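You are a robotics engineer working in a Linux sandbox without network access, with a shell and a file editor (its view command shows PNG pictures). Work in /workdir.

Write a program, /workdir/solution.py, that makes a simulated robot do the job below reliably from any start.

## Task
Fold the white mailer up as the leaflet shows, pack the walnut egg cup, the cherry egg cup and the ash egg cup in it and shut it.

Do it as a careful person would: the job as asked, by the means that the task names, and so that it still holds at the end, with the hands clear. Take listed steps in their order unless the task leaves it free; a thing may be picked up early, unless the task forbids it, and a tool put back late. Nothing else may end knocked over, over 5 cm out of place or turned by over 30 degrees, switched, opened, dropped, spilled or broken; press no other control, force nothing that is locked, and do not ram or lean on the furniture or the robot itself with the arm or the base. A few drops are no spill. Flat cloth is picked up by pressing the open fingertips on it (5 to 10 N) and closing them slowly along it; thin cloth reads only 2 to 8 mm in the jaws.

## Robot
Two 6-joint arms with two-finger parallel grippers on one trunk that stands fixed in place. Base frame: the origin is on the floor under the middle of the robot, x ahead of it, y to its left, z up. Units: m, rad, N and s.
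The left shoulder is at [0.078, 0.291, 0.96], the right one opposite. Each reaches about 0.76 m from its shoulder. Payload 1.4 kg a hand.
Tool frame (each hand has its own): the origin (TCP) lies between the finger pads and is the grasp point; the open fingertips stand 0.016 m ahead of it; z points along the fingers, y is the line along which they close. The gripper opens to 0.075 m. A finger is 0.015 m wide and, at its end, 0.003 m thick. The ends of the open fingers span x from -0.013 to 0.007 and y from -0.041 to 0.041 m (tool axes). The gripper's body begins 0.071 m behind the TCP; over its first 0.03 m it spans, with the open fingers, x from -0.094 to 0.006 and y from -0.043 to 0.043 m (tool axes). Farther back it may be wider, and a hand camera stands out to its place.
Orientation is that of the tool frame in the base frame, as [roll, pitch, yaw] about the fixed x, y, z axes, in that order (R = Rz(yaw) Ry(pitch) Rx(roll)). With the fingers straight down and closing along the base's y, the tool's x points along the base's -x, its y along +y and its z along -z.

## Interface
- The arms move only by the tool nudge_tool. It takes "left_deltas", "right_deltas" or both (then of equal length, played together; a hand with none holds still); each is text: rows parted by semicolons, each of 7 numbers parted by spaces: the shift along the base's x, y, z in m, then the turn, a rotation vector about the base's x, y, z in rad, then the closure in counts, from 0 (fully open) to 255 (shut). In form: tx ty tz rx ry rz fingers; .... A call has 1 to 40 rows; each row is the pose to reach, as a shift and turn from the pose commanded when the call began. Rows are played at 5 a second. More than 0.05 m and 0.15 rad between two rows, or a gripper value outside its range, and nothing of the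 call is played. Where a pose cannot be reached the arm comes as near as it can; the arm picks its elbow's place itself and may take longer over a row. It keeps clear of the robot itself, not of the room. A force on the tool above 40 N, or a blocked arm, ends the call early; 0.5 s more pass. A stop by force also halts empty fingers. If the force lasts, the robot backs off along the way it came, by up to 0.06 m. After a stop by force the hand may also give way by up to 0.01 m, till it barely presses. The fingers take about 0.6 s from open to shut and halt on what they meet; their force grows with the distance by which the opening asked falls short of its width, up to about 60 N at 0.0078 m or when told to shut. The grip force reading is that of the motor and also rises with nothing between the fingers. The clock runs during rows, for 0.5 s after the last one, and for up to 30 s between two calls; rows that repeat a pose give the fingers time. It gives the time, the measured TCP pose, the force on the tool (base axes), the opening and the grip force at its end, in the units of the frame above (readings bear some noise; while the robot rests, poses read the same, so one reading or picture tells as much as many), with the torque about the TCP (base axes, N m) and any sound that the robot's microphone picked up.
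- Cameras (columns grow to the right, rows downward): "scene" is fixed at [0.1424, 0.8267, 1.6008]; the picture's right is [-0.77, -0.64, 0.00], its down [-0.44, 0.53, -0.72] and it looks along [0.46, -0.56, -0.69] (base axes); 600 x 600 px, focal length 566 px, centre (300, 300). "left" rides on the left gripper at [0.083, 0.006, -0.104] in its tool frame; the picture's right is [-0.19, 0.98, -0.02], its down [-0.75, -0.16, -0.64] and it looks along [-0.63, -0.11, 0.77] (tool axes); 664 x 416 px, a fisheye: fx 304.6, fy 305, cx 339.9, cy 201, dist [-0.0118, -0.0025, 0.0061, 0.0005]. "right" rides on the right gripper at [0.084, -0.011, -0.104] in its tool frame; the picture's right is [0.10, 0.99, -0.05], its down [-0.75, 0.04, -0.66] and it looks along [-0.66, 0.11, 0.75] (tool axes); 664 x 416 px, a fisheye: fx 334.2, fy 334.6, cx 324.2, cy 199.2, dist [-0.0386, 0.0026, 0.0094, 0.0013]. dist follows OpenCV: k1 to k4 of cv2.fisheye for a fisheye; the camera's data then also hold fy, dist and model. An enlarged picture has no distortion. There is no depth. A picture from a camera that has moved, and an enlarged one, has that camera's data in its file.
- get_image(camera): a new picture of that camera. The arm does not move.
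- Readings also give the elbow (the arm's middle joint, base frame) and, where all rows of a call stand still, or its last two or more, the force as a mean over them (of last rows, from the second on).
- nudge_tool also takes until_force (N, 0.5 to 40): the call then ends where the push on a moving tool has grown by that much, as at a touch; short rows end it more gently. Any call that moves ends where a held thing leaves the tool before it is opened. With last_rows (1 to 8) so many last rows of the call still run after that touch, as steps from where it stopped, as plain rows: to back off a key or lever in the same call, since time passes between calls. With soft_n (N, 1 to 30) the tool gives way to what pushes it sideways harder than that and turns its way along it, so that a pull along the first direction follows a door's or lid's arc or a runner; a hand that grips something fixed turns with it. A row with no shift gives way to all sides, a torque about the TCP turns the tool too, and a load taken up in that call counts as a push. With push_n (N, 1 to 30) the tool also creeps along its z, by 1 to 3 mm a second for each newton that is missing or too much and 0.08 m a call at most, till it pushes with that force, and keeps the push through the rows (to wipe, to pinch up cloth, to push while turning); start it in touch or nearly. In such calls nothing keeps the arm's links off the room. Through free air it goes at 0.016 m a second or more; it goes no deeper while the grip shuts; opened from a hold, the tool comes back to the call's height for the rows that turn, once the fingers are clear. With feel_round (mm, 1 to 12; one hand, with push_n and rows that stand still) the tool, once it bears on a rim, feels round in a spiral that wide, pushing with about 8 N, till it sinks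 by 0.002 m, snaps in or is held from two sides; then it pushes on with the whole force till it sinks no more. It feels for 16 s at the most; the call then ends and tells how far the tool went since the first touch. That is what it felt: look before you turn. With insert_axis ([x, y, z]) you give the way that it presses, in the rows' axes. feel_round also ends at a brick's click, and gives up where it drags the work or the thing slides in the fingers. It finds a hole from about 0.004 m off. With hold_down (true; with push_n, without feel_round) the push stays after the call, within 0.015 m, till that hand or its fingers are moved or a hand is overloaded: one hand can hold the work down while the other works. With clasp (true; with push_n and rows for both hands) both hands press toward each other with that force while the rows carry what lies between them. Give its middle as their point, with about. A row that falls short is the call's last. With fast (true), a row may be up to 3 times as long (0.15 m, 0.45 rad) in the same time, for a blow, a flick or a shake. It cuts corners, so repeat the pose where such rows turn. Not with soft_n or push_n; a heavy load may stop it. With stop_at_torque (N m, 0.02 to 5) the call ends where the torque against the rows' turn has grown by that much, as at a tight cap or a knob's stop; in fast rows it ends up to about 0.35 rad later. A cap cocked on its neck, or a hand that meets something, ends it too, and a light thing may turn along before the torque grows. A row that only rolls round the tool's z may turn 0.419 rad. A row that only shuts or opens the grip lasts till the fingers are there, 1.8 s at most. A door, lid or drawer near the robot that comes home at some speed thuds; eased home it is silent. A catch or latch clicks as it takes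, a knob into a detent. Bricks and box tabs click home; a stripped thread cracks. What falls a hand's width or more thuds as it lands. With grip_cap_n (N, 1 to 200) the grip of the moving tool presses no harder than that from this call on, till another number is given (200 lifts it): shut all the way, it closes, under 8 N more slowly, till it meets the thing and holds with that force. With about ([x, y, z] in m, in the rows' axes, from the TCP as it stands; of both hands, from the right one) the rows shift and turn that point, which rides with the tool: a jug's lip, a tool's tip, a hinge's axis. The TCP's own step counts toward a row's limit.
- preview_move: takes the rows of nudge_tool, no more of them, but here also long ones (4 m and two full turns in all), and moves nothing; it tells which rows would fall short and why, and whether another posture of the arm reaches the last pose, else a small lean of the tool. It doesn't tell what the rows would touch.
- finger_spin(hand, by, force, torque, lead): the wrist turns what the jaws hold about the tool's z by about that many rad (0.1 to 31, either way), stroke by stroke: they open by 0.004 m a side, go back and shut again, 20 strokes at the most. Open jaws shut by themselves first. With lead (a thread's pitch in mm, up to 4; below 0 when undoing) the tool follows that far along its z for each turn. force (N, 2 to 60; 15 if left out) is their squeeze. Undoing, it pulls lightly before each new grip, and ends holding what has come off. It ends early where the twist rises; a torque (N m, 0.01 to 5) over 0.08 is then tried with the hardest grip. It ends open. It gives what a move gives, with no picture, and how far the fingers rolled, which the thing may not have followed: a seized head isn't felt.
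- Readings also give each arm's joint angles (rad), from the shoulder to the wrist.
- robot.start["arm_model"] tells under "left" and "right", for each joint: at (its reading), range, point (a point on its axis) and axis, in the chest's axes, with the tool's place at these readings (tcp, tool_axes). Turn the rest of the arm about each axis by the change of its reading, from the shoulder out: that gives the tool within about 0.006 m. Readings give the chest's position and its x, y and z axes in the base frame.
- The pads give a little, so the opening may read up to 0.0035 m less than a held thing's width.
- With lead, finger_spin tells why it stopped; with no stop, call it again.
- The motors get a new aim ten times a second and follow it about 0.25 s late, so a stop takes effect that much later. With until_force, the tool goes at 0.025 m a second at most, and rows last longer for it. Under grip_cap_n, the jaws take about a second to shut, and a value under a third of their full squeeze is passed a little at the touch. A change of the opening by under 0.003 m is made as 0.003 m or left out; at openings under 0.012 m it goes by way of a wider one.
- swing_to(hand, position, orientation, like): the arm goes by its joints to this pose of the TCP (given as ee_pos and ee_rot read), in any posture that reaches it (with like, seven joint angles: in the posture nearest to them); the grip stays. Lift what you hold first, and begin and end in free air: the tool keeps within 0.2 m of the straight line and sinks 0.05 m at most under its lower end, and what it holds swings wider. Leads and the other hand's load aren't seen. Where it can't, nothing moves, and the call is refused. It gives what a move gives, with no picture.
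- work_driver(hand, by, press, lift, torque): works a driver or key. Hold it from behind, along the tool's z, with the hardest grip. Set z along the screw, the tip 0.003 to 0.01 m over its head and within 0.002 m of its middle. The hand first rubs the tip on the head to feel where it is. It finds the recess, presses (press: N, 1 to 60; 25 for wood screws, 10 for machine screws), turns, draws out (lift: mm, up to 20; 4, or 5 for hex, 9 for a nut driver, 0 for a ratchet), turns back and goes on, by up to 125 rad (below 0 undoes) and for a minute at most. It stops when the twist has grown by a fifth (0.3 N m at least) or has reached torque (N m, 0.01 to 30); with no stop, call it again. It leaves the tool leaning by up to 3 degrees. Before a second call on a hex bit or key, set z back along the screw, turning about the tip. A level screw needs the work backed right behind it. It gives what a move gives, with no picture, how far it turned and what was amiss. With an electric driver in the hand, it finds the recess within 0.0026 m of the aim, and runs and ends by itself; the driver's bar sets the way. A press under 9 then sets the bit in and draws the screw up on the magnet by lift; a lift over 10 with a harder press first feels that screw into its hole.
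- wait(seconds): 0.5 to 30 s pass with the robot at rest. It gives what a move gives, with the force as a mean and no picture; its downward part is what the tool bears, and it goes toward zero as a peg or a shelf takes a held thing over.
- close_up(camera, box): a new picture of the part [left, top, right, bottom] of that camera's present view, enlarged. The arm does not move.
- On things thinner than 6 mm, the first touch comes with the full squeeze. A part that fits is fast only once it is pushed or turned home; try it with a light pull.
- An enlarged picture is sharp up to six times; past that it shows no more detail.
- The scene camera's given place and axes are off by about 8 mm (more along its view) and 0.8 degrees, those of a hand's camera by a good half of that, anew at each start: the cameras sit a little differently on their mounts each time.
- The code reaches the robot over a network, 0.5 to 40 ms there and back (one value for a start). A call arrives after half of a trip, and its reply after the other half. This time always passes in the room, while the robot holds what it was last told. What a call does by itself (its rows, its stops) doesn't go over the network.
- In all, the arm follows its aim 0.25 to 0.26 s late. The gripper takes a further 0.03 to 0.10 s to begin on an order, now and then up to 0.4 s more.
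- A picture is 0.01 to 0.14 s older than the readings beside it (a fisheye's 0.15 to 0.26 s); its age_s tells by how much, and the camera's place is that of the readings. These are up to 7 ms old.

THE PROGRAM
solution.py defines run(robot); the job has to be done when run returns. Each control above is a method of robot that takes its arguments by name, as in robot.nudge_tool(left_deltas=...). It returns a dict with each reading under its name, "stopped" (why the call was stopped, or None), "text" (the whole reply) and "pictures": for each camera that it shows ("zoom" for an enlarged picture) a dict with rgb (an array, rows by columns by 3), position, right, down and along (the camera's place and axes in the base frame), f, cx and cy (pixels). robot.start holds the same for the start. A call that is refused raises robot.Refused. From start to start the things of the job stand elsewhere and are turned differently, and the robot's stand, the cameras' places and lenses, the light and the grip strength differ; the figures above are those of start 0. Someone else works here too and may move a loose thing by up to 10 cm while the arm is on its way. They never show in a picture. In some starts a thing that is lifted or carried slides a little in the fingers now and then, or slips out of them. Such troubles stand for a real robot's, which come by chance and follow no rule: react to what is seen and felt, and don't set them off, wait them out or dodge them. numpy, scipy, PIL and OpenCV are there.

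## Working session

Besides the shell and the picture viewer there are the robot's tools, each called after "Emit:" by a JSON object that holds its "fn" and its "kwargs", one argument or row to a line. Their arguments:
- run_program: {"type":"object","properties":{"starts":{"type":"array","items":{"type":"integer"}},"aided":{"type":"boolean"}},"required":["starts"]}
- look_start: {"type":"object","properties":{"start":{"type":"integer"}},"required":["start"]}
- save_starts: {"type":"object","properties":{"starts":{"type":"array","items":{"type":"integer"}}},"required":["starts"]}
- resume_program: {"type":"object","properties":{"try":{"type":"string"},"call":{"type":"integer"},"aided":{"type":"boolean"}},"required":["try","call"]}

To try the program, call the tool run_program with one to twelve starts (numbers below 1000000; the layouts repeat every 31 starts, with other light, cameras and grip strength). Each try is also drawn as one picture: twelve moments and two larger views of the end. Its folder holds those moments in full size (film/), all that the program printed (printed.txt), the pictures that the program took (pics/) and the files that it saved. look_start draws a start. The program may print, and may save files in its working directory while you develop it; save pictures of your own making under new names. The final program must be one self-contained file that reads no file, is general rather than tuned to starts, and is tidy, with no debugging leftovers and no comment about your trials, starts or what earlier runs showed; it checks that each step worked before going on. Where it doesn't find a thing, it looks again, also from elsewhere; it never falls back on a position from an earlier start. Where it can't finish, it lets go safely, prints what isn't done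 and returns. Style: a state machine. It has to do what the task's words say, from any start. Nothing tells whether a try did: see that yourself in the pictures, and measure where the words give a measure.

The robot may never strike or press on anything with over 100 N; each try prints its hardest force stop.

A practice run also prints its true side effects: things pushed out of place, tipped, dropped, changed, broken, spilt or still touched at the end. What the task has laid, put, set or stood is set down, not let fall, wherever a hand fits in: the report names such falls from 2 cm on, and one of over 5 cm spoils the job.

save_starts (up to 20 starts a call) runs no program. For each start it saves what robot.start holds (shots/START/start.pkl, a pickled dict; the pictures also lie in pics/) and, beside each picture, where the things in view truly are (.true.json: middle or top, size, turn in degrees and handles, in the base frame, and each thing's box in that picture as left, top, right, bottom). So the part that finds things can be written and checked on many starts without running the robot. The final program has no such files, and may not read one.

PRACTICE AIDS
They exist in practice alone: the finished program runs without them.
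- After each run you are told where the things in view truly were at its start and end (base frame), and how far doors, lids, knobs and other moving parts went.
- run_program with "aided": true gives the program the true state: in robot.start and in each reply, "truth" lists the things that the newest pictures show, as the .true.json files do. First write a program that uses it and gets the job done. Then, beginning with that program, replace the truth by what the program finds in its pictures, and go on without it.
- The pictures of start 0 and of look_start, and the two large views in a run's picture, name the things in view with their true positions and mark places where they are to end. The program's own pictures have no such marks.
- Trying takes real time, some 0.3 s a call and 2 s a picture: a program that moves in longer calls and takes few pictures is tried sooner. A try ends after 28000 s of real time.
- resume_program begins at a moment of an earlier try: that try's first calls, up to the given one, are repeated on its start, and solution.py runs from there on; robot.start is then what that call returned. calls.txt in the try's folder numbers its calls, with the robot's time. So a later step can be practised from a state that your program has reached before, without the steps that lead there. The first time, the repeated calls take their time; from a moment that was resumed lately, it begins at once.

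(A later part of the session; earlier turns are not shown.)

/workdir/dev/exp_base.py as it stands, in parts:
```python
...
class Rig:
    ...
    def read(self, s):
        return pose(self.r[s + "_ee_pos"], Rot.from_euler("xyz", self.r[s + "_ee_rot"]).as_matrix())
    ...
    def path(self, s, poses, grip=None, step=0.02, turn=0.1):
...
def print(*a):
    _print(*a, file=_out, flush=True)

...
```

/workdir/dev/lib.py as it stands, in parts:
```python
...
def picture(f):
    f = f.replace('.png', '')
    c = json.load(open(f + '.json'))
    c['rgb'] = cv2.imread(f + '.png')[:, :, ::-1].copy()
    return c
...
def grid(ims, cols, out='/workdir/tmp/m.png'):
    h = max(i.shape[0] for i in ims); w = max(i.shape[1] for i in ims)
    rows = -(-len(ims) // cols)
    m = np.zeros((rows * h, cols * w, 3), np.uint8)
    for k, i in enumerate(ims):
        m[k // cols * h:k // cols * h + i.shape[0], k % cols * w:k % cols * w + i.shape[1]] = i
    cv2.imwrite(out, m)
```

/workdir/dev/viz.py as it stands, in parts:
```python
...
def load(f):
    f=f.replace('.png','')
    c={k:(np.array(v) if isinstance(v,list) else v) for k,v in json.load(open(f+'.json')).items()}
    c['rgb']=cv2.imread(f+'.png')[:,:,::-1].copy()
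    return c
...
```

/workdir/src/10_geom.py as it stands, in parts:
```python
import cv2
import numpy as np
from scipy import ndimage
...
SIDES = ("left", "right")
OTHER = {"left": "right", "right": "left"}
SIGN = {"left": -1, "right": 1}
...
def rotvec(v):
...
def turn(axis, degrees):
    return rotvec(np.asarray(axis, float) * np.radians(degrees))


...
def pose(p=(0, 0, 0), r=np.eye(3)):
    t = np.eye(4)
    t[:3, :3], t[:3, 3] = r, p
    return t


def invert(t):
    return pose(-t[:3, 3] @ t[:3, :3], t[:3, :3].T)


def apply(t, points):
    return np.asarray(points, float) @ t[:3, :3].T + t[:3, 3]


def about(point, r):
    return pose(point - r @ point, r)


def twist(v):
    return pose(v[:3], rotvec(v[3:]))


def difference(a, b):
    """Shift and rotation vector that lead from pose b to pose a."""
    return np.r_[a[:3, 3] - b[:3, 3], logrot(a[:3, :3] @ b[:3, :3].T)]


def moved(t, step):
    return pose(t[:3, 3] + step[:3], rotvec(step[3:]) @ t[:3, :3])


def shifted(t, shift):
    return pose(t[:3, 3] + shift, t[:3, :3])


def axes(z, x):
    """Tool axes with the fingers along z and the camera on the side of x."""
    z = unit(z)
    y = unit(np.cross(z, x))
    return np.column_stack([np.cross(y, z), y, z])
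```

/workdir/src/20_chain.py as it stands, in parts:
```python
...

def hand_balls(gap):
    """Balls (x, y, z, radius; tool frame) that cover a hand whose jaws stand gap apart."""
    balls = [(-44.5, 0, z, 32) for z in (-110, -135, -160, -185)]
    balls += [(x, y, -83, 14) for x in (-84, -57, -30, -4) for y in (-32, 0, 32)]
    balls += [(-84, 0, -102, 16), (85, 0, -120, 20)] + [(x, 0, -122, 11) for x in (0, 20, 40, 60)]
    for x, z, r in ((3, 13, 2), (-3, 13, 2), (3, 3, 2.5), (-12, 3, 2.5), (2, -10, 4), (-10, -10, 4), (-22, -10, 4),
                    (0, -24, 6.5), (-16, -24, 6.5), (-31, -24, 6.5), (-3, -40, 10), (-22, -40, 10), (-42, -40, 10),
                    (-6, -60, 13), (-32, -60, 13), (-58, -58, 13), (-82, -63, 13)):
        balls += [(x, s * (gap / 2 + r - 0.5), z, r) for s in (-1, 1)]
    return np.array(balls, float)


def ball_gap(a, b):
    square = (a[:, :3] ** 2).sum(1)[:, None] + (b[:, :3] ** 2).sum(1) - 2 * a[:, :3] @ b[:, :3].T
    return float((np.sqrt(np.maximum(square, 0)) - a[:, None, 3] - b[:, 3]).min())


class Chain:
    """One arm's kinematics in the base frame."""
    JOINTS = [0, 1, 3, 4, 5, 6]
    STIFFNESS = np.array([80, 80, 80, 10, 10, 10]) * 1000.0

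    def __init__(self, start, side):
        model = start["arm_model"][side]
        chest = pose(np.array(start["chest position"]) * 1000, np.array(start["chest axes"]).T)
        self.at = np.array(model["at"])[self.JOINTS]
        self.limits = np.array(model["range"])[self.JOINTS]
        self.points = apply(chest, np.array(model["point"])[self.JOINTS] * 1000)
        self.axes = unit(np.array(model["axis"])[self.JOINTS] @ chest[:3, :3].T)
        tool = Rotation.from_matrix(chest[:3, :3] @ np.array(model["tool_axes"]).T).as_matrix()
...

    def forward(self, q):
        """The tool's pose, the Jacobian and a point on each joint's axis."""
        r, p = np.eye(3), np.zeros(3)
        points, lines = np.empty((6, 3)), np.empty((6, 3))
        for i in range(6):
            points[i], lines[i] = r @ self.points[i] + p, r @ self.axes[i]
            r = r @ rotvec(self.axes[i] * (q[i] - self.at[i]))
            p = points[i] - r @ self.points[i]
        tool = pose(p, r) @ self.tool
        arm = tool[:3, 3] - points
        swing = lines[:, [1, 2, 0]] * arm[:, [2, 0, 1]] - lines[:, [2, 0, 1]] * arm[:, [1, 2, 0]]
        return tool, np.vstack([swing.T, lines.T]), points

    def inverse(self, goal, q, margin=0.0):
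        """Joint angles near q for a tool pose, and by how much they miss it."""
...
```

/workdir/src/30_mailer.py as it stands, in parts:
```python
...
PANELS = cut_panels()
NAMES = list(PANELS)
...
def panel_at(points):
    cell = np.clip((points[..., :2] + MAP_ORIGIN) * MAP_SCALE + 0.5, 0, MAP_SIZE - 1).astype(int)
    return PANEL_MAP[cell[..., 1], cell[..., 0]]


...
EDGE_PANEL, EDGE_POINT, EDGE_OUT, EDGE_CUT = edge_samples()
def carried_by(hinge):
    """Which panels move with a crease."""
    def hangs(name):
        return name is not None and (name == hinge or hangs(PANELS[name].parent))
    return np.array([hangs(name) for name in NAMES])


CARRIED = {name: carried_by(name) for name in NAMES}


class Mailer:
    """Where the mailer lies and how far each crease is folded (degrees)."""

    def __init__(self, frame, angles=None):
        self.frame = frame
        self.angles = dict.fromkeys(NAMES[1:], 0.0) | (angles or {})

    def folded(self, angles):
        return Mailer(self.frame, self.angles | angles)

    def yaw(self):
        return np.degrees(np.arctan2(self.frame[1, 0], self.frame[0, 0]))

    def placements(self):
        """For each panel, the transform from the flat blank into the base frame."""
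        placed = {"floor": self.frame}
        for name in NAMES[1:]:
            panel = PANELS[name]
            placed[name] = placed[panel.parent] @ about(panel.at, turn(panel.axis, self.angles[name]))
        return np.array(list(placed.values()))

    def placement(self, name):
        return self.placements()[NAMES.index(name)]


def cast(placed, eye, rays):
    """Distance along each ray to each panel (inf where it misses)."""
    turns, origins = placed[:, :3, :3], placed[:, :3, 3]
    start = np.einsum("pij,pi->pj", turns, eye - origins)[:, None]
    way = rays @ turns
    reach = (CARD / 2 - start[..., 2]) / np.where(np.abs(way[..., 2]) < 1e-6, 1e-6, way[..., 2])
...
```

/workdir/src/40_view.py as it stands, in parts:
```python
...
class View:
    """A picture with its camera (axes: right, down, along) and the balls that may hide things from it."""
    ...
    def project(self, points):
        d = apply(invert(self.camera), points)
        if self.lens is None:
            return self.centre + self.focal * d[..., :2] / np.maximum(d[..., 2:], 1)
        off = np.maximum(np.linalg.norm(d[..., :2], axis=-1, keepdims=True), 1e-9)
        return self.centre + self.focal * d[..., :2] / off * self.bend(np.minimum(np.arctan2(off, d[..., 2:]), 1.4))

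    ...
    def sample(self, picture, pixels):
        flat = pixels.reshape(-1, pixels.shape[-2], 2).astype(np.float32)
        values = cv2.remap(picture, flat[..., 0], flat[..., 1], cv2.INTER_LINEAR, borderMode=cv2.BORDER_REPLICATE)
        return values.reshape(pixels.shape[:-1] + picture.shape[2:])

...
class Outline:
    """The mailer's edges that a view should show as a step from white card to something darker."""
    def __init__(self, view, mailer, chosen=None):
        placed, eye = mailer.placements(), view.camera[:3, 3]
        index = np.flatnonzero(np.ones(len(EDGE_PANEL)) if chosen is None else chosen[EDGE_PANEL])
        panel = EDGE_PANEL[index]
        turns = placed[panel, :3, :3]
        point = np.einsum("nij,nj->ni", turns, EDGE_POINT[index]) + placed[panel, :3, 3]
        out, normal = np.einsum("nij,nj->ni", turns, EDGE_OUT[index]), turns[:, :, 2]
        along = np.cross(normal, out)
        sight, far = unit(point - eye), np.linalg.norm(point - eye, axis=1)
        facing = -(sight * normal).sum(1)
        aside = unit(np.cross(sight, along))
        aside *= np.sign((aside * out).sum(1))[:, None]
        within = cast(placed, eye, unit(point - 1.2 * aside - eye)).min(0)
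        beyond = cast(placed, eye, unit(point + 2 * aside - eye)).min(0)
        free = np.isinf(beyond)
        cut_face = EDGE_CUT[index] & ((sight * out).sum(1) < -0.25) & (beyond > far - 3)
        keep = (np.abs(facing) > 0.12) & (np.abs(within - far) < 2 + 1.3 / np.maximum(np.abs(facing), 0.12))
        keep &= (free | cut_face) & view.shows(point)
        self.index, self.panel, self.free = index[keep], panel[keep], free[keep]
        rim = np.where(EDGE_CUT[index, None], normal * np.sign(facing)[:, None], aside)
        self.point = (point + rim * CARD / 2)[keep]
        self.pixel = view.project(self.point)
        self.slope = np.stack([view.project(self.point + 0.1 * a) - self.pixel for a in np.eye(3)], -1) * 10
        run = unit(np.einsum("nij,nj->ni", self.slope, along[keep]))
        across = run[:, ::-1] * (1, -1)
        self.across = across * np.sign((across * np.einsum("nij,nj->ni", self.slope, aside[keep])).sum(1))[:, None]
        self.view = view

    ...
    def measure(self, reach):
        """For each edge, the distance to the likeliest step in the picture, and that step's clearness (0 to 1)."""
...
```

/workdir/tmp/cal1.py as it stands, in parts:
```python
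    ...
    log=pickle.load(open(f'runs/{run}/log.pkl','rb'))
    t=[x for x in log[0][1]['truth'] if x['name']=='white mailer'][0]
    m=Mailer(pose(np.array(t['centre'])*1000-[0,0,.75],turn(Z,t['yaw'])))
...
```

```bash
cd /workdir
cat > tmp/top.py <<'E'
import sys; sys.path.insert(0,'dev')
from lib import *
ims=[]
for n in range(16):
    v=View(picture(f'shots/{n}/pics/000_scene')); T={}
    for c in('scene','left','right'):
        t=json.load(open(f'shots/{n}/pics/000_{c}.true.json'))
        T.update({x['name']:x for x in (t if isinstance(t,list) else t['things'])})
    m=T['white mailer']; z=m['centre'][2]*1000
    Yy,Xx=np.meshgrid(np.arange(750,-600,-3.),np.arange(1050,150,-3.))
    px=v.project(np.stack([Xx,Yy,Xx*0+z],-1)); im=v.sample(v.rgb,px)*((px>0)&(px<599)).all(-1)[...,None]
    im=np.ascontiguousarray((255*(im[...,::-1]/255)**.7).astype(np.uint8))
    P=lambda x,y:(int((750-y)/3),int((1050-x)/3))
    for k,t in T.items():
        if 'cup' in k: cv2.circle(im,P(t['centre'][0]*1000,t['centre'][1]*1000),7,(0,0,255),1)
    cv2.line(im,P(150,0),P(1050,0),(255,0,0),1); cv2.line(im,P(400,750),P(400,-600),(255,0,0),1)
    M=pose(np.array(m['centre'])*1000,turn(Z,m['yaw']))
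    for p in apply(M,EDGE_POINT[EDGE_CUT])[::2]: cv2.circle(im,P(*p[:2]),0,(0,255,0),1)
    cv2.putText(im,str(n),(5,20),0,.7,(0,255,255),2); ims.append(im)
grid(ims,4)
E
python3 tmp/top.py
```

```text
(no output)
```

View /workdir/tmp/m.png

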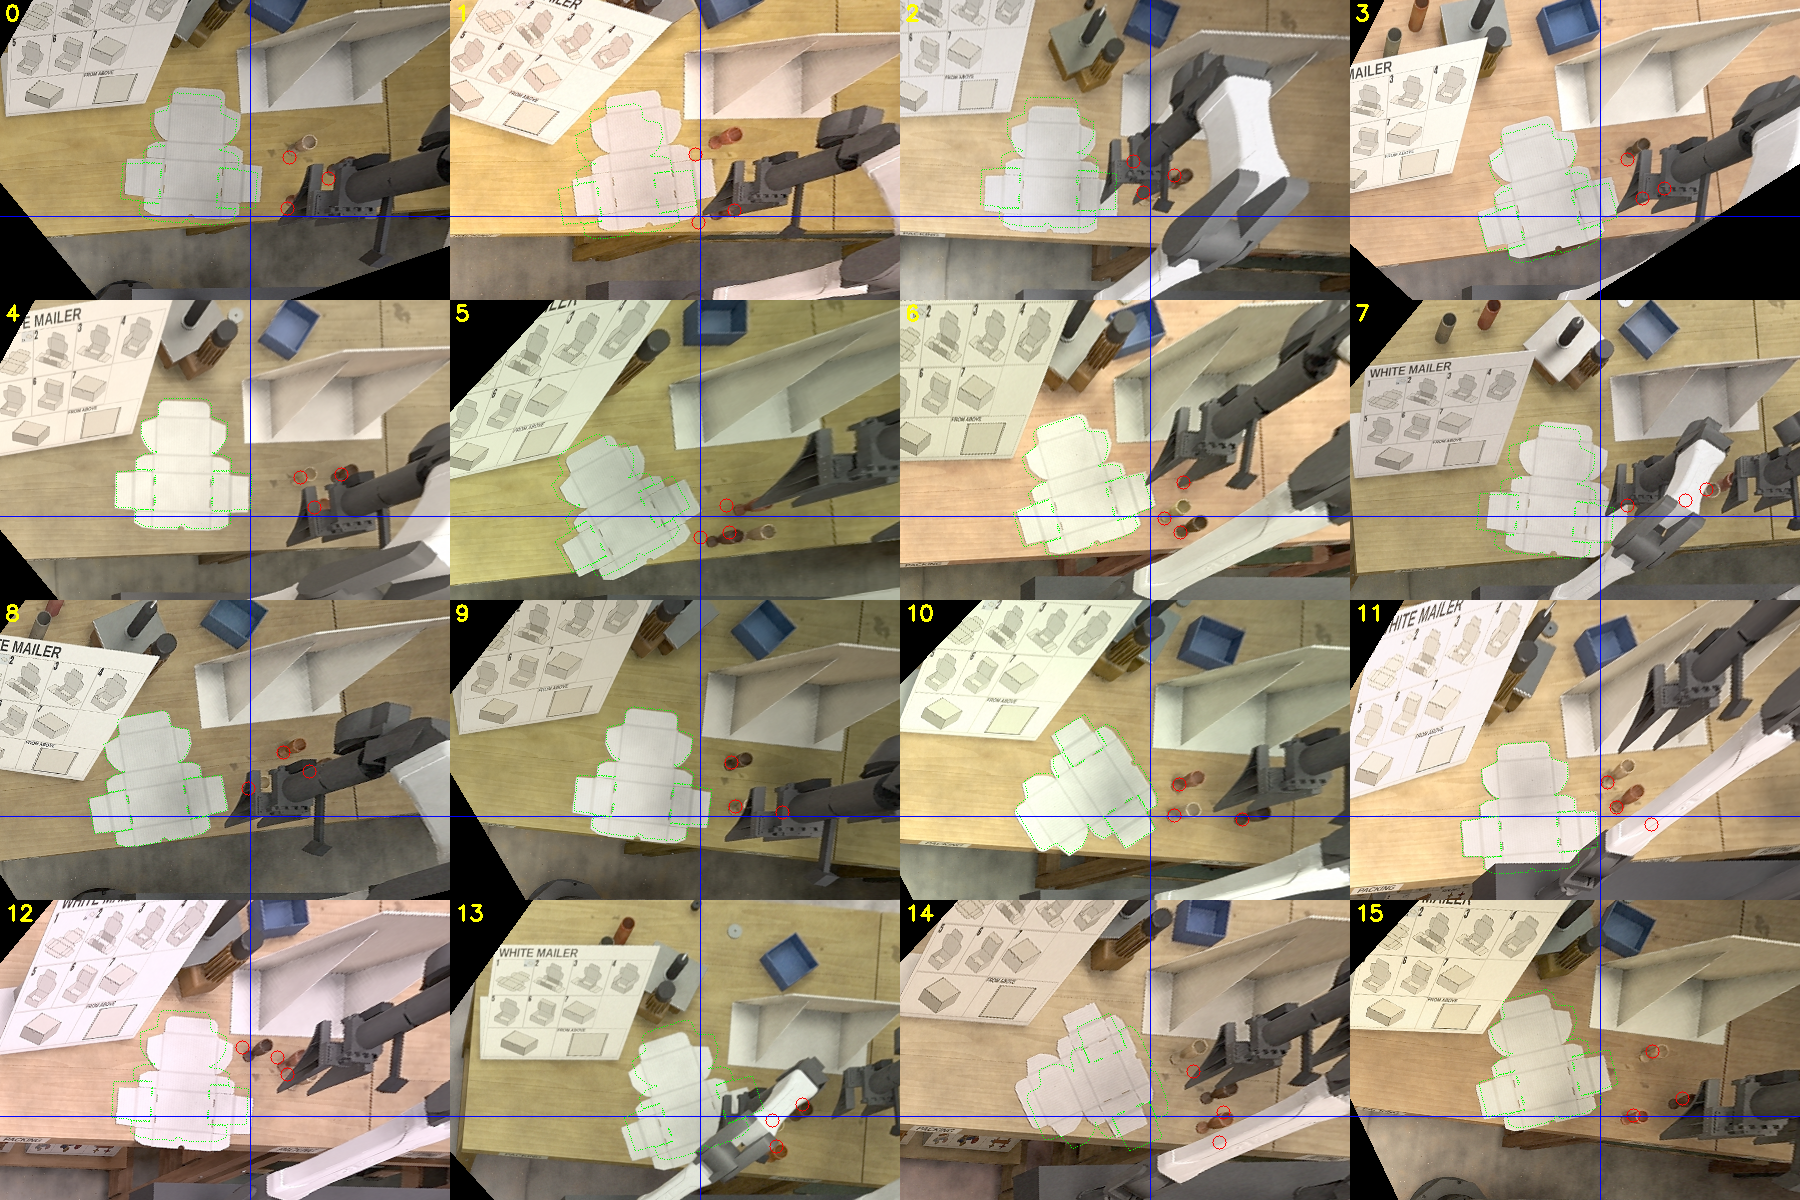

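```bash
cd /workdir && python3 - <<'E'
p='src/10_geom.py'; s=open(p).read()
s=s.replace("import cv2\n","import copy\nimport itertools\nfrom collections import namedtuple\n\nimport cv2\n")
s=s.replace('''def twist(v):
    return pose(v[:3], rotvec(v[3:]))
''','''def twist(point, step):
    return shifted(about(point, rotvec(step[3:])), step[:3])


def lever(r, centre, point):
    """How a twist about centre, given in the axes r, moves a frame at point."""
    return np.block([[r, np.cross(r.T, point - centre).T], [np.zeros((3, 3)), r]])
''')
open(p,'w').write(s)
p='src/20_chain.py'; s=open(p).read()
s=s.replace('''    STIFFNESS = np.array([80, 80, 80, 10, 10, 10]) * 1000.0
''','')
s=s.replace('''    def forward(self, q):''','''    def adjusted(self, errors):
        """This chain with its errors: rows of lasting and passing joint offsets, then a twist for each link."""
        chain = copy.deepcopy(self)
        chain.at = self.at - errors[0] - errors[1]
        bent = np.eye(4)
        for i in range(6):
            bent = bent @ twist(self.points[i], errors[2 + i])
            chain.points[i], chain.axes[i] = apply(bent, self.points[i]), bent[:3, :3] @ self.axes[i]
        chain.tool = bent @ twist(self.tool[:3, 3], errors[8]) @ self.tool
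        return chain

    def sensitivity(self, q):
        """How each of those errors moves the tool."""
        tool, jacobian, points = self.forward(q)
        blocks, r = [jacobian, jacobian], np.eye(3)
        for i in range(6):
            blocks.append(lever(r, points[i], tool[:3, 3]))
            r = r @ rotvec(self.axes[i] * (q[i] - self.at[i]))
        return np.hstack(blocks + [lever(r, tool[:3, 3], tool[:3, 3])])

    def forward(self, q):''')
s=s.replace('''def hand_balls(gap):''','''TIP = np.array([0, 0, 16.0])
OPEN = 75.0


def finger_skin():
    """Points on the outside of the shut fingers (tool frame)."""
    z = np.arange(-70, 16.1, 2)
    slant = np.interp(z, [-53, -47, -40, -30, 16], [-94, -70, -55, -45, -6])
    half = np.interp(z, [-57, -35, -12, 16], [26, 17, 7, 1.8])
    return np.vstack([np.column_stack([6 + k * (slant - 6), s * half, z]) for k in (0, 0.33, 0.67, 1) for s in (-1, 1)])


FINGER_SKIN = finger_skin()


def hand_balls(gap):''')
open(p,'w').write(s)
p='src/30_mailer.py'; s=open(p).read()
s=s.replace('''CARRIED = {name: carried_by(name) for name in NAMES}
''','''CARRIED = {name: carried_by(name) for name in NAMES}


def face_samples():
    grid = np.mgrid[-200:201:16, -104:275:16, 1:2].reshape(3, -1).T
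    points = np.vstack([grid[panel_at(grid) >= 0], EDGE_POINT[::3]])
    return np.r_[panel_at(grid)[panel_at(grid) >= 0], EDGE_PANEL[::3]], points


FACE_PANEL, FACE_POINT = face_samples()


def place(placed, panel, points):
    return np.einsum("nij,nj->ni", placed[panel, :3, :3], points) + placed[panel, :3, 3]
''')
s=s.replace('''        return self.placements()[NAMES.index(name)]
''','''        return self.placements()[NAMES.index(name)]

    def balls(self, without=()):
        """Small balls on all card that stands off the table."""
        points = place(self.placements(), FACE_PANEL, FACE_POINT)
        keep = (points[:, 2] > self.frame[2, 3] + 5) & ~np.isin(FACE_PANEL, [NAMES.index(n) for n in without])
        return np.column_stack([points[keep], np.ones(keep.sum())])
''')
open(p,'w').write(s)
p='src/40_view.py'; s=open(p).read()
s=s.replace('''np.einsum("nij,nj->ni", turns, EDGE_POINT[index]) + placed[panel, :3, 3]''','place(placed, panel, EDGE_POINT[index])')
s=s.replace("self.index, self.panel, self.free = index[keep], panel[keep], free[keep]","self.index, self.panel, self.free, self.aside = index[keep], panel[keep], free[keep], aside[keep]")
s=s.replace('''        flat = pixels.reshape(-1, pixels.shape[-2], 2).astype(np.float32)
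''','''        if not pixels.size:
            return np.zeros(pixels.shape[:-1] + picture.shape[2:])
        flat = pixels.reshape(-1, pixels.shape[-2], 2).astype(np.float32)
''')
s=s.rstrip('\n')+'''

    def found(self, slack=1.5):
        """How surely each edge is there (0 to 1)."""
        off, clear = self.measure(int(2 * slack))
        return clear * np.exp(-(off / slack) ** 2 / 2)

    def evidence(self, slack=1.5):
        return float((self.found(slack) - np.where(self.free, 0.45, 0.3)).sum())


class Fit:
    """Fits a camera's correction (a twist about pivot) and the crease angles to the edges in one view."""

    def __init__(self, view, mailer, pivot, spread, doubt):
        self.view, self.mailer, self.pivot, self.spread = view, mailer, pivot, spread
        self.first_camera = view.camera
        self.first_angles = np.array(list(mailer.angles.values()))
        self.doubt = doubt
        self.step = np.zeros(6)
        self.cover = np.diag(np.r_[np.zeros(6), np.radians(list(doubt.values())) ** 2])
        self.cover[:6, :6] = spread
        self.prior = np.linalg.inv(self.cover)

    def set_step(self, step):
        self.step = step
        self.view.camera = twist(self.pivot, step) @ self.first_camera

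    def refine(self, reaches, chosen=None):
        for reach in reaches:
            edges = Outline(self.view, self.mailer, chosen)
            off, clear = edges.measure(reach)
            pull = np.einsum("ni,nij->nj", edges.across, edges.slope)
            columns = [-pull, -np.cross(edges.point - self.pivot, pull)]
            for name, placed in zip(NAMES[1:], self.mailer.placements()[1:]):
                arm = np.cross(edges.point - apply(placed, PANELS[name].at), pull)
                columns.append(arm @ placed[:3, :3] @ PANELS[name].axis * CARRIED[name][edges.panel])
            jacobian = np.column_stack(columns)
            state = np.r_[self.step, np.radians(list(self.mailer.angles.values()) - self.first_angles)]
            change = np.zeros(len(state))
            for k in range(5):
                scale = max(0.9, reach / (1.5 + k))
                weight = clear / (1 + ((off - jacobian @ change) / scale) ** 2) ** 2 / (2 * scale ** 2)
                self.cover = np.linalg.inv(jacobian.T @ (jacobian * weight[:, None]) + self.prior)
                change = self.cover @ (jacobian.T @ (weight * off) - self.prior @ state)
            state += change
            self.set_step(state[:6])
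            self.mailer = self.mailer.folded(dict(zip(NAMES[1:], self.first_angles + np.degrees(state[6:]))))

    def guesses(self, chosen):
        """Camera corrections, drawn from the prior, under which the card's outline encloses something pale."""
        edges = Outline(self.view, self.mailer, chosen)
        pick = np.flatnonzero(edges.free)[::max(1, edges.free.sum() // 70)]
        if len(pick) < 10:
            return []
        probes = np.vstack([edges.point[pick] + s * edges.aside[pick] for s in (-9, 9)]) - self.pivot
        smooth = cv2.GaussianBlur(np.log(self.view.pale + 60), (0, 0), 3)
        random, root = np.random.default_rng(0), np.linalg.cholesky(self.spread)

        def best(draws, count):
            steps = draws @ root.T
            points = (probes - steps[:, None, :3]) @ Rotation.from_rotvec(steps[:, 3:]).as_matrix() + self.pivot
            pale = self.view.sample(smooth, self.view.project(points))
            score = np.clip(pale[:, :len(pick)] - pale[:, len(pick):], -0.3, 0.3).mean(1)
            return draws[np.argsort(0.002 * (draws ** 2).sum(1) - score)[:count]]

        draws = best(random.normal(size=(3000, 6)), 40)
        for width, count in ((0.4, 30), (0.2, 20), (0.1, 3)):
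            draws = best(np.repeat(draws, 30, 0) + width * random.normal(size=(30 * len(draws), 6)), count)
        return list(draws @ root.T)

    def find_camera(self, chosen):
        mailer, results = self.mailer, []

        def attempt(step):
            self.mailer = mailer
            self.set_step(step)
            self.refine((18, 12, 7, 4, 3), chosen)
            edges = Outline(self.view, self.mailer, chosen)
            results.append((edges.evidence() - self.step @ self.prior[:6, :6] @ self.step / 2, self.step, self.mailer))
            return edges.evidence() > max(35, 0.4 * len(edges.index))

        if not attempt(np.zeros(6)):
            self.mailer = mailer
            self.set_step(np.zeros(6))
            any(attempt(step) for step in self.guesses(chosen))
        _, step, self.mailer = max(results, key=lambda result: result[0])
        self.set_step(step)

    def scan(self, name, chosen):
        """Tries all likely angles of one crease."""
        middle, doubt = self.first_angles[NAMES.index(name) - 1], self.doubt[name]
        pace = 1.0 if name in ("back", "lid") else 2.0
        angles = np.arange(max(middle - 2.5 * doubt, -60 if name == "lid" else -4), min(middle + 2.5 * doubt, 140), pace)
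        scores = [Outline(self.view, self.mailer.folded({name: a}), chosen).evidence(2) - ((a - middle) / doubt) ** 2
                  for a in angles]
        if scores:
            self.mailer = self.mailer.folded({name: angles[int(np.argmax(scores))]})

    def solve(self):
        open_creases = [name for name in NAMES[1:] if self.doubt[name] > 6]

        def settled():
            return ~np.any([np.zeros(len(NAMES), bool)] + [CARRIED[name] for name in open_creases], 0)

        self.find_camera(settled())
        while open_creases:
            self.scan(open_creases.pop(0), settled())
            self.refine((5, 3), settled())
        self.refine((3, 3))
        edges = Outline(self.view, self.mailer)
        self.found, self.panel = edges.found(), edges.panel
        return edges.evidence() > max(15, 0.15 * len(edges.index))


'''
open(p,'w').write(s)
E
cat > src/50_rig.py <<'E'
# ---------------------------------------------------------------- the robot

class Trouble(Exception):
    """A step did not work out."""


Way = namedtuple("Way", "pose gap force pace", defaults=(0.0, (0, 0, 0), 8.0))


class Belief:
    """A Kalman filter over the arms' errors, the scene camera's error and the mailer's place (x, y, z, yaw)."""
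    PARTS = {"left": slice(0, 54), "right": slice(54, 108), "scene": slice(108, 114), "mailer": slice(114, 118)}
    PASSING = np.array([0.004, 0.002, 0.002, 0.004, 0.004, 0.004])

    def __init__(self):
        def twists(shift, angle):
            return [shift] * 3 + [angle] * 3
        arm = [0.044] * 6 + list(self.PASSING) + twists(5.5, 0.011) + twists(1.1, 0.005) * 5 + twists(1.5, 0.006)
        self.mean = np.zeros(118)
        self.cover = np.diag(np.square(arm * 2 + twists(14, 0.014) + [30, 30, 10, 0.05]))

    def __getitem__(self, part):
        return self.mean[self.PARTS[part]]

    def frame(self):
        return pose(self["mailer"][:3], rotvec(Z * self["mailer"][3]))

    def put(self, frame):
        self["mailer"][:] = [*frame[:3, 3], np.arctan2(frame[1, 0], frame[0, 0])]

    def loosen(self, shift, degrees):
        part = self.PARTS["mailer"]
        self.cover[part, part] += np.diag([shift, shift, 0, np.radians(degrees)]) ** 2

    def travelled(self, side, distance):
        """An arm's passing errors are forgotten as its joints move."""
        index = self.PARTS[side].start + np.arange(6, 12)
        kept = np.exp(-distance / 0.3)
        self.mean[index] *= kept
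        self.cover[index] *= kept
        self.cover[:, index] *= kept
        self.cover[index, index] += (1 - kept ** 2) * self.PASSING ** 2

    def expect(self, camera, sensitivity, pivot):
        """How the state moves a camera against the mailer, and the spread of that motion."""
        model = np.zeros((6, len(self.mean)))
        model[:, self.PARTS[camera]] = sensitivity
        model[:, self.PARTS["mailer"]] = -lever(np.eye(3), self["mailer"][:3], pivot)[:, [0, 1, 2, 5]]
        rocking = lever(np.eye(3), self["mailer"][:3], pivot) * [0.5, 0.5, 0.5, 0.004, 0.004, 0.002]
        return model, model @ self.cover @ model.T + rocking @ rocking.T

    def update(self, model, spread, step, cover):
        gain = self.cover @ model.T @ np.linalg.inv(spread)
        self.mean += gain @ step
        self.cover -= gain @ (spread - cover) @ gain.T
        self.cover = (self.cover + self.cover.T) / 2


class Arm:
    """One arm's readings, its last command and its calibrated kinematics."""
    STIFFNESS = np.array([80, 80, 80, 10, 10, 10]) * 1000.0
    FRICTION = np.array([0.0025, 0.0055, 0.004, 0.0035, 0.004, 0.004])

    def __init__(self, start, side):
        self.side = side
        self.nominal = self.chain = Chain(start, side)
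        self.take(start)
        self.mount = invert(self.read) @ View(start["pictures"][side]).given
        self.sent, self.aim, self.seen_at = self.read, self.q, self.q
        self.sag, self.drag, self.push = np.zeros(6), np.zeros(6), np.zeros(3)
        self.gap = OPEN

    def take(self, reply):
        turned = Rotation.from_euler("xyz", reply[self.side + "_ee_rot"]).as_matrix()
        self.read = pose(np.array(reply[self.side + "_ee_pos"]) * 1000, turned)
        self.q = np.array(reply[self.side + "_joint angles"])[Chain.JOINTS]
        self.opening = reply[self.side + "_opening"] * 1000
        self.force = np.array(reply[self.side + "_contact_force"])

    def tool(self):
        return self.chain.forward(self.q)[0]

    def aimed(self):
        return self.chain.forward(self.aim)[0]

    def balls(self):
        return self.chain.balls(self.q, self.opening)

    def rows(self, ways):
        """Joint angles, gap and fingertip force, five times a second, on straight lines through the ways."""
        rows, q, last, push = [], self.aim, self.aimed(), self.push
        for way in ways:
            step, more = difference(way.pose, last), np.array(way.force) - push
            size = np.linalg.norm(step[:3]) + 3 * np.linalg.norm(more)
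            count = int(np.ceil(max(size / way.pace, np.linalg.norm(step[3:]) / min(0.1, way.pace / 70), 1)))
            for k in range(1, count + 1):
                q, miss = self.chain.inverse(moved(last, step * k / count), q)
                if miss > 6:
                    raise Trouble(f"the {self.side} arm can't reach")
                rows.append((q, way.gap, push + more * k / count))
            last, push = way.pose, np.array(way.force, float)
        return rows

    def order(self, rows):
        """The rows as text, allowing for the joints' give, friction and sag."""
        lines, origin, last = [], self.sent, self.sent
        for q, self.gap, self.push in rows:
            tool, jacobian, _ = self.chain.forward(q)
            load = jacobian.T @ np.r_[self.push, np.cross(tool[:3, :3] @ TIP, self.push)] / self.STIFFNESS
            self.drag = np.clip(self.drag + (q - self.aim) / 2, -self.FRICTION, self.FRICTION)
            self.aim = q
            step = difference(self.nominal.forward(np.clip(q + load + self.drag + self.sag, *self.chain.limits.T))[0], last)
            last = moved(last, step / max(1, np.linalg.norm(step[:3]) / 49, np.linalg.norm(step[3:]) / 0.145))
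            step = difference(last, origin) * [0.001, 0.001, 0.001, 1, 1, 1]
            lines.append(" ".join(f"{v:.5f}" for v in step) + f" {int(round(255 * (1 - self.gap / OPEN)))}")
        self.sent = last
        return ";".join(lines)


class Rig:
    """Moves the arms, takes pictures and keeps track of the mailer."""

    def __init__(self, robot):
        self.robot = robot
        self.arms = {side: Arm(robot.start, side) for side in SIDES}
        self.belief = Belief()
        self.mailer = None
        self.doubt = dict.fromkeys(NAMES[1:], 0.3)
        self.things = np.zeros((0, 4))
        self.heard = ""

    def play(self, rows, **options):
        """Plays rows for one or both arms; tells whether they all ran."""
        count = max(map(len, rows.values()))
        for first in range(0, count, 40):
            orders = {side + "_deltas": self.arms[side].order((part + part[-1:] * count)[first:min(first + 40, count)])
                      for side, part in rows.items()}
            reply = self.robot.nudge_tool(**orders, **options)
            self.heard += reply["text"]
            for side, arm in self.arms.items():
                arm.take(reply)
                if side in rows and (reply["stopped"] or side + " hand out of reach" in reply["text"]):
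                    arm.sent, arm.aim, arm.push = arm.read, arm.q, np.zeros(3)
            if reply["stopped"] or "hand out of reach" in reply["text"]:
                return False
        return True

    def move(self, side, *ways, **options):
        return self.play({side: self.arms[side].rows(ways)}, **options)

    def settle(self, side, within=1.2):
        """In free air: learns the arm's sag until it rests where it is aimed."""
        arm = self.arms[side]
        for _ in range(3):
            if np.linalg.norm(apply(arm.tool(), TIP) - apply(arm.aimed(), TIP)) < within:
                break
            arm.sag = np.clip(arm.sag + arm.aim - arm.q, -0.04, 0.04)
            self.play({side: [(arm.aim, arm.gap, arm.push)]})

    def view(self, camera, picture=None):
        """A new picture, with the camera put where it is believed to be."""
        view = View(picture or self.robot.get_image(camera=camera)["pictures"][camera])
        if camera == "scene":
            view.camera = moved(view.given, self.belief["scene"])
        else:
            arm = self.arms[camera]
            self.belief.travelled(camera, np.linalg.norm(arm.q - arm.seen_at))
            arm.seen_at = arm.q
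            self.recalibrate()
            view.camera = arm.tool() @ arm.mount
        balls = np.vstack([arm.balls() for arm in self.arms.values()]) + [0, 0, 0, 5]
        view.balls = balls[np.linalg.norm(balls[:, :3] - view.camera[:3, 3], axis=1) > 60]
        return view

    def recalibrate(self):
        for side, arm in self.arms.items():
            arm.chain = arm.nominal.adjusted(self.belief[side].reshape(9, 6))

    def fit(self, camera, view):
        """Finds the mailer in a view and learns from it; gives the fit, or None."""
        if camera == "scene":
            pivot, sensitivity = view.camera[:3, 3], np.eye(6)
        else:
            arm = self.arms[camera]
            pivot, sensitivity = arm.tool()[:3, 3], arm.chain.sensitivity(arm.q)
        model, spread = self.belief.expect(camera, sensitivity, pivot)
        fit = Fit(view, self.mailer, pivot, spread, self.doubt)
        if not fit.solve():
            view.camera = fit.first_camera
            return None
        self.belief.update(model, spread, fit.step, fit.cover[:6, :6])
        self.recalibrate()
        view.camera = self.belief.frame() @ invert(fit.mailer.frame) @ view.camera
        self.mailer = Mailer(self.belief.frame(), fit.mailer.angles)
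        self.doubt = dict(zip(NAMES[1:], np.maximum(np.degrees(np.sqrt(np.diag(fit.cover)[6:])), 0.3)))
        return fit

    def look(self, camera):
        return self.fit(camera, self.view(camera))

    def expect(self, angles, doubt):
        self.mailer = self.mailer.folded(angles)
        self.doubt.update(dict.fromkeys(angles, doubt))

    def room(self, balls):
        """How far an arm stays from the table, the robot's platform and the things around."""
        body = balls[balls[:, 3] > 9]
        gap = (body[:, 2] - body[:, 3]).min() - self.mailer.frame[2, 3]
        platform = np.hypot(np.maximum(body[:, 0] - 165, 0), np.maximum(body[:, 2] - 900, 0)) - body[:, 3]
        return min(gap, platform.min(), ball_gap(balls, self.things) if len(self.things) else gap)

    def route(self, side, goal, gap):
        """Rows through free air to the joint angles goal."""
        arm = self.arms[side]
        card, other = self.mailer.balls(), self.arms[OTHER[side]].balls()

        def clearance(q):
            balls = arm.chain.balls(q, max(gap, arm.gap))
            return min(self.room(balls), (balls[:, 2] - balls[:, 3]).min() - self.mailer.frame[2, 3] - 5,
                       ball_gap(balls, other) - 8, ball_gap(balls, card) if len(card) else 99)

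        def line(a, b):
            count = int(np.ceil(max(np.abs(b - a) @ [17, 15, 13, 9, 7, 5] / 1.4, np.abs(b - a).max() / 0.1, 1)))
            return [a + (b - a) * (k + 1) / count for k in range(count)]

        def lifted(q, height, outward):
            tool = arm.chain.forward(q)[0]
            return arm.chain.inverse(shifted(tool, [-0.2 * height, -SIGN[side] * outward, height]), q, 0.05)[0]

        need = min(15, clearance(arm.aim) - 2, clearance(goal) - 2)
        detours = sorted(itertools.product((0, 50, 110, 180), (0, 80, 180), repeat=2), key=sum)
        for a, b, c, d in detours:
            stops = [arm.aim, lifted(arm.aim, a, b), lifted(goal, c, d), goal]
            path = [q for p, n in zip(stops, stops[1:]) if n is goal or np.abs(n - p).max() > 1e-3 for q in line(p, n)]
            if all(clearance(q) > need for q in path[2::4] + path):
                return [(q, gap, np.zeros(3)) for q in path]
        raise Trouble(f"no free way for the {side} arm")

    def travel(self, side, goal, gap):
        for _ in range(2):
            if self.play({side: self.route(side, goal, gap)}):
                return
        raise Trouble(f"the {side} arm was stopped on its way")

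    def posture(self, side, tool, near=None, margin=0.06):
        """Joint angles for a tool pose, well inside the arm's range, or None."""
        chain = self.arms[side].chain
        if near is None:
            reach = apply(tool, [-44.5, 0, -166]) - chain.points[0]
            near = np.array([-np.arctan2(reach[1], reach[0]), 0.6, 1.4, 0.8, 1.57, 0])
        q, miss = chain.inverse(tool, near, margin)
        return q if miss < 0.5 and q[2] > 0.62 else None


E
cat > dev/dbg.py <<'E'
# ---- development harness
import pickle, time, os, builtins, traceback
np.set_printoptions(precision=1, suppress=True, linewidth=200)
_out = open("out.txt", "w")
def say(*a): builtins.print(*a, file=_out, flush=True)
LONG = {"front": "front wall", "back": "back wall", "lid": "lid", "tuck": "tuck flap"}
for _s in SIDES: LONG.update({_s + " front ear": _s + " front ear", _s + " back ear": _s + " back ear", _s + " outer": _s + " outer wall", _s + " top": _s + " wall top", _s + " inner": _s + " inner wall", _s + " wing": _s + " lid wing"})
def short(n): return n if " " not in n else "".join(w[0] for w in n.split())
class Spy:
    def __init__(self, robot):
        self.r, self.start, self.Refused, self.n, self.last, self.truth, self.age = robot, robot.start, robot.Refused, 0, robot.start, {}, {}
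        self.note(robot.start)
    def note(self, r):
        for t in r.get("truth") or []:
            n = t["name"].replace("white mailer ", ""); self.truth[n] = t; self.age[n] = self.n
    def __getattr__(self, name):
        def call(**kw):
            r = getattr(self.r, name)(**kw); self.n += 1; self.last = r; self.note(r)
            odd = [l[-170:] for l in r["text"].split("\n") if any(w in l for w in ("reach", "sound", "heard", "click", "thud", "stopped", "blocked"))]
            if odd: say("   !!", self.n, *odd)
            return r
        return call
def tell(g, tag="", side=None):
    r = g.robot; m = r.truth.get("white mailer"); f = g.mailer.frame; s = ""
    if side:
        a = g.arms[side]; s = f"{side[0]} tip={apply(invert(f) @ a.tool(), TIP)} aim={apply(invert(f) @ a.aimed(), TIP)} F={(f[:3,:3].T @ a.force).round(0)} o={a.opening:.0f} "
    if m: s += f"box={(np.array(m['centre']) * 1000).round().astype(int)},{m['yaw']:.0f},{m['tilt']} "
    if not side: s += f"est={f[:3,3]},{g.mailer.yaw():.1f} "
    for n in NAMES[1:]:
        t = r.truth.get(LONG[n]); fresh = t is not None and r.age[LONG[n]] >= r.n - 1; e = g.mailer.angles[n]
        key = (round(t['now']) if fresh else None, None if side else round(e))
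        old = g.__dict__.setdefault("told", {}).get(n, (0, 0))
        if any(k is not None and abs(k - o) > 1 for k, o in zip(key, old)) or (fresh and not side and abs(t['now'] - e) > 3):
            s += f" {short(n)}=" + (f"{t['now']:.0f}" if fresh else "?") + ("" if side else f"/{e:.0f}" + (f"~{g.doubt[n]:.0f}" if g.doubt[n] > 2 else ""))
            g.told[n] = tuple(o if k is None else k for k, o in zip(key, old))
    say(f"[{r.n}] {tag} {s}")
def overlay(view, mailer, name):
    im = cv2.resize(view.rgb[:, :, ::-1].astype(np.uint8), None, fx=1, fy=1)
    o = Outline(view, mailer)
    for p, w in zip(o.pixel, o.found()):
        cv2.circle(im, tuple(np.round(p * 8).astype(int)), 6, (0, 200, 0) if w > .4 else (0, 0, 255), -1, cv2.LINE_AA, 3)
    cv2.imwrite(name + ".jpg", im, [cv2.IMWRITE_JPEG_QUALITY, 92])
_fit = Rig.fit
def _spy_fit(self, camera, view):
    name = f"v{self.robot.n:03d}{camera[0]}"
    pickle.dump(dict(camera=camera, view={k: (v.astype(np.uint8) if k == "rgb" else v) for k, v in view.__dict__.items() if k != "pale"}, state=freeze(self), truth=self.robot.truth, age={k: self.robot.n - v for k, v in self.robot.age.items()}), open(name + ".pkl", "wb"))
    t0 = time.time(); fit = _fit(self, camera, view)
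    overlay(view, self.mailer, name)
    tell(self, f"look {camera[0]} " + (f"{fit.found.mean():.2f}x{len(fit.found)}" if fit else "FAILED") + f" {time.time()-t0:.1f}s")
    return fit
Rig.fit = _spy_fit
def freeze(g):
    d = {k: v for k, v in g.__dict__.items() if k not in ("robot", "arms", "belief", "mailer", "heard")}
    return dict(rest=d, mean=g.belief.mean, cover=g.belief.cover, angles=g.mailer.angles,
                arms={s: {k: v for k, v in a.__dict__.items() if k not in ("chain", "nominal")} for s, a in g.arms.items()},
                chains={s: a.nominal.__dict__ for s, a in g.arms.items()})
def thaw(cls, robot, d):
    g = cls.__new__(cls); g.__dict__.update(d["rest"]); g.robot, g.heard, g.belief, g.arms = robot, "", Belief(), {}
    g.belief.mean, g.belief.cover = d["mean"].copy(), d["cover"].copy(); g.mailer = Mailer(g.belief.frame(), d["angles"])
    for s in SIDES:
        a = g.arms[s] = Arm.__new__(Arm); a.__dict__.update(d["arms"][s]); a.nominal = Chain.__new__(Chain); a.nominal.__dict__.update(d["chains"][s])
    g.recalibrate()
    return g
def mark(g, tag):
    pickle.dump(freeze(g), open(f"state_{g.robot.n}.pkl", "wb")); say(f"=== MARK {tag} call {g.robot.n}")
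def zoom(g, radius=190, height=50):
    v = View(g.scene0); v.camera = moved(v.given, g.belief["scene"]); p = g.mailer.frame[:3, 3] + Z * height
    c = v.project(p); h = v.focal[0] * radius / np.linalg.norm(p - v.camera[:3, 3]); c = np.clip(c, h, 600 - h)
    pic = g.robot.close_up(camera="scene", box=[int(c[0] - h), int(c[1] - h), int(c[0] + h), int(c[1] + h)])["pictures"]["zoom"]
    cv2.imwrite(f"z{g.robot.n:03d}.jpg", np.asarray(pic["rgb"])[:, :, ::-1])
    return pic
E
cat runs/014_start0/calls.txt | head -5; python3 - <<'E'
import pickle
names=set()
for run in ('014_start0','014_start7','013_start0'):
    for k,r,c in pickle.load(open(f'/workdir/runs/{run}/log.pkl','rb')):
        for t in r.get('truth') or []:
            if t['name'] not in names and ('lid' in t['name'] or 'tuck' in t['name'] or 'mailer' not in t['name']) and 'cup' not in t['name']: print(t)
            names.add(t['name'])
E
```

```text
1 1.1 s nudge_tool
2 4.9 s nudge_tool
3 4.9 s get_image
4 11.1 s nudge_tool
5 11.1 s get_image
{'name': 'white mailer left lid wing', 'centre': [0.672, 0.273, 0.739], 'handles': [[0.686, 0.29, 0.739]], 'moves': 'turns', 'axis': [1.0, -0.07, 0.0], 'pivot': [0.667, 0.253, 0.739], 'now': 0.0, 'shut_open': [90.0, 0.0]}
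{'name': 'white mailer lid', 'centre': [0.662, 0.171, 0.739], 'moves': 'turns', 'axis': [-0.07, -1.0, 0.0], 'pivot': [0.605, 0.175, 0.739], 'now': -0.0, 'shut_open': [90.0, 0.0]}
{'name': 'white mailer right lid wing', 'centre': [0.657, 0.068, 0.739], 'handles': [[0.668, 0.049, 0.739]], 'moves': 'turns', 'axis': [-1.0, 0.07, 0.0], 'pivot': [0.655, 0.089, 0.739], 'now': 0.0, 'shut_open': [90.0, 0.0]}
{'name': 'white mailer tuck flap', 'centre': [0.743, 0.165, 0.739], 'handles': [[0.759, 0.163, 0.739]], 'moves': 'turns', 'axis': [-0.07, -1.0, 0.0], 'pivot': [0.719, 0.166, 0.739], 'now': -0.0, 'shut_open': [90.0, 0.0]}
{'name': 'sander leaflet', 'centre': [0.798, -0.164, 0.871], 'size': [0.42, 0.193, 0.265], 'yaw': 93.0, 'tilt': 0, 'foot_top_z': [0.738, 1.004]}
```

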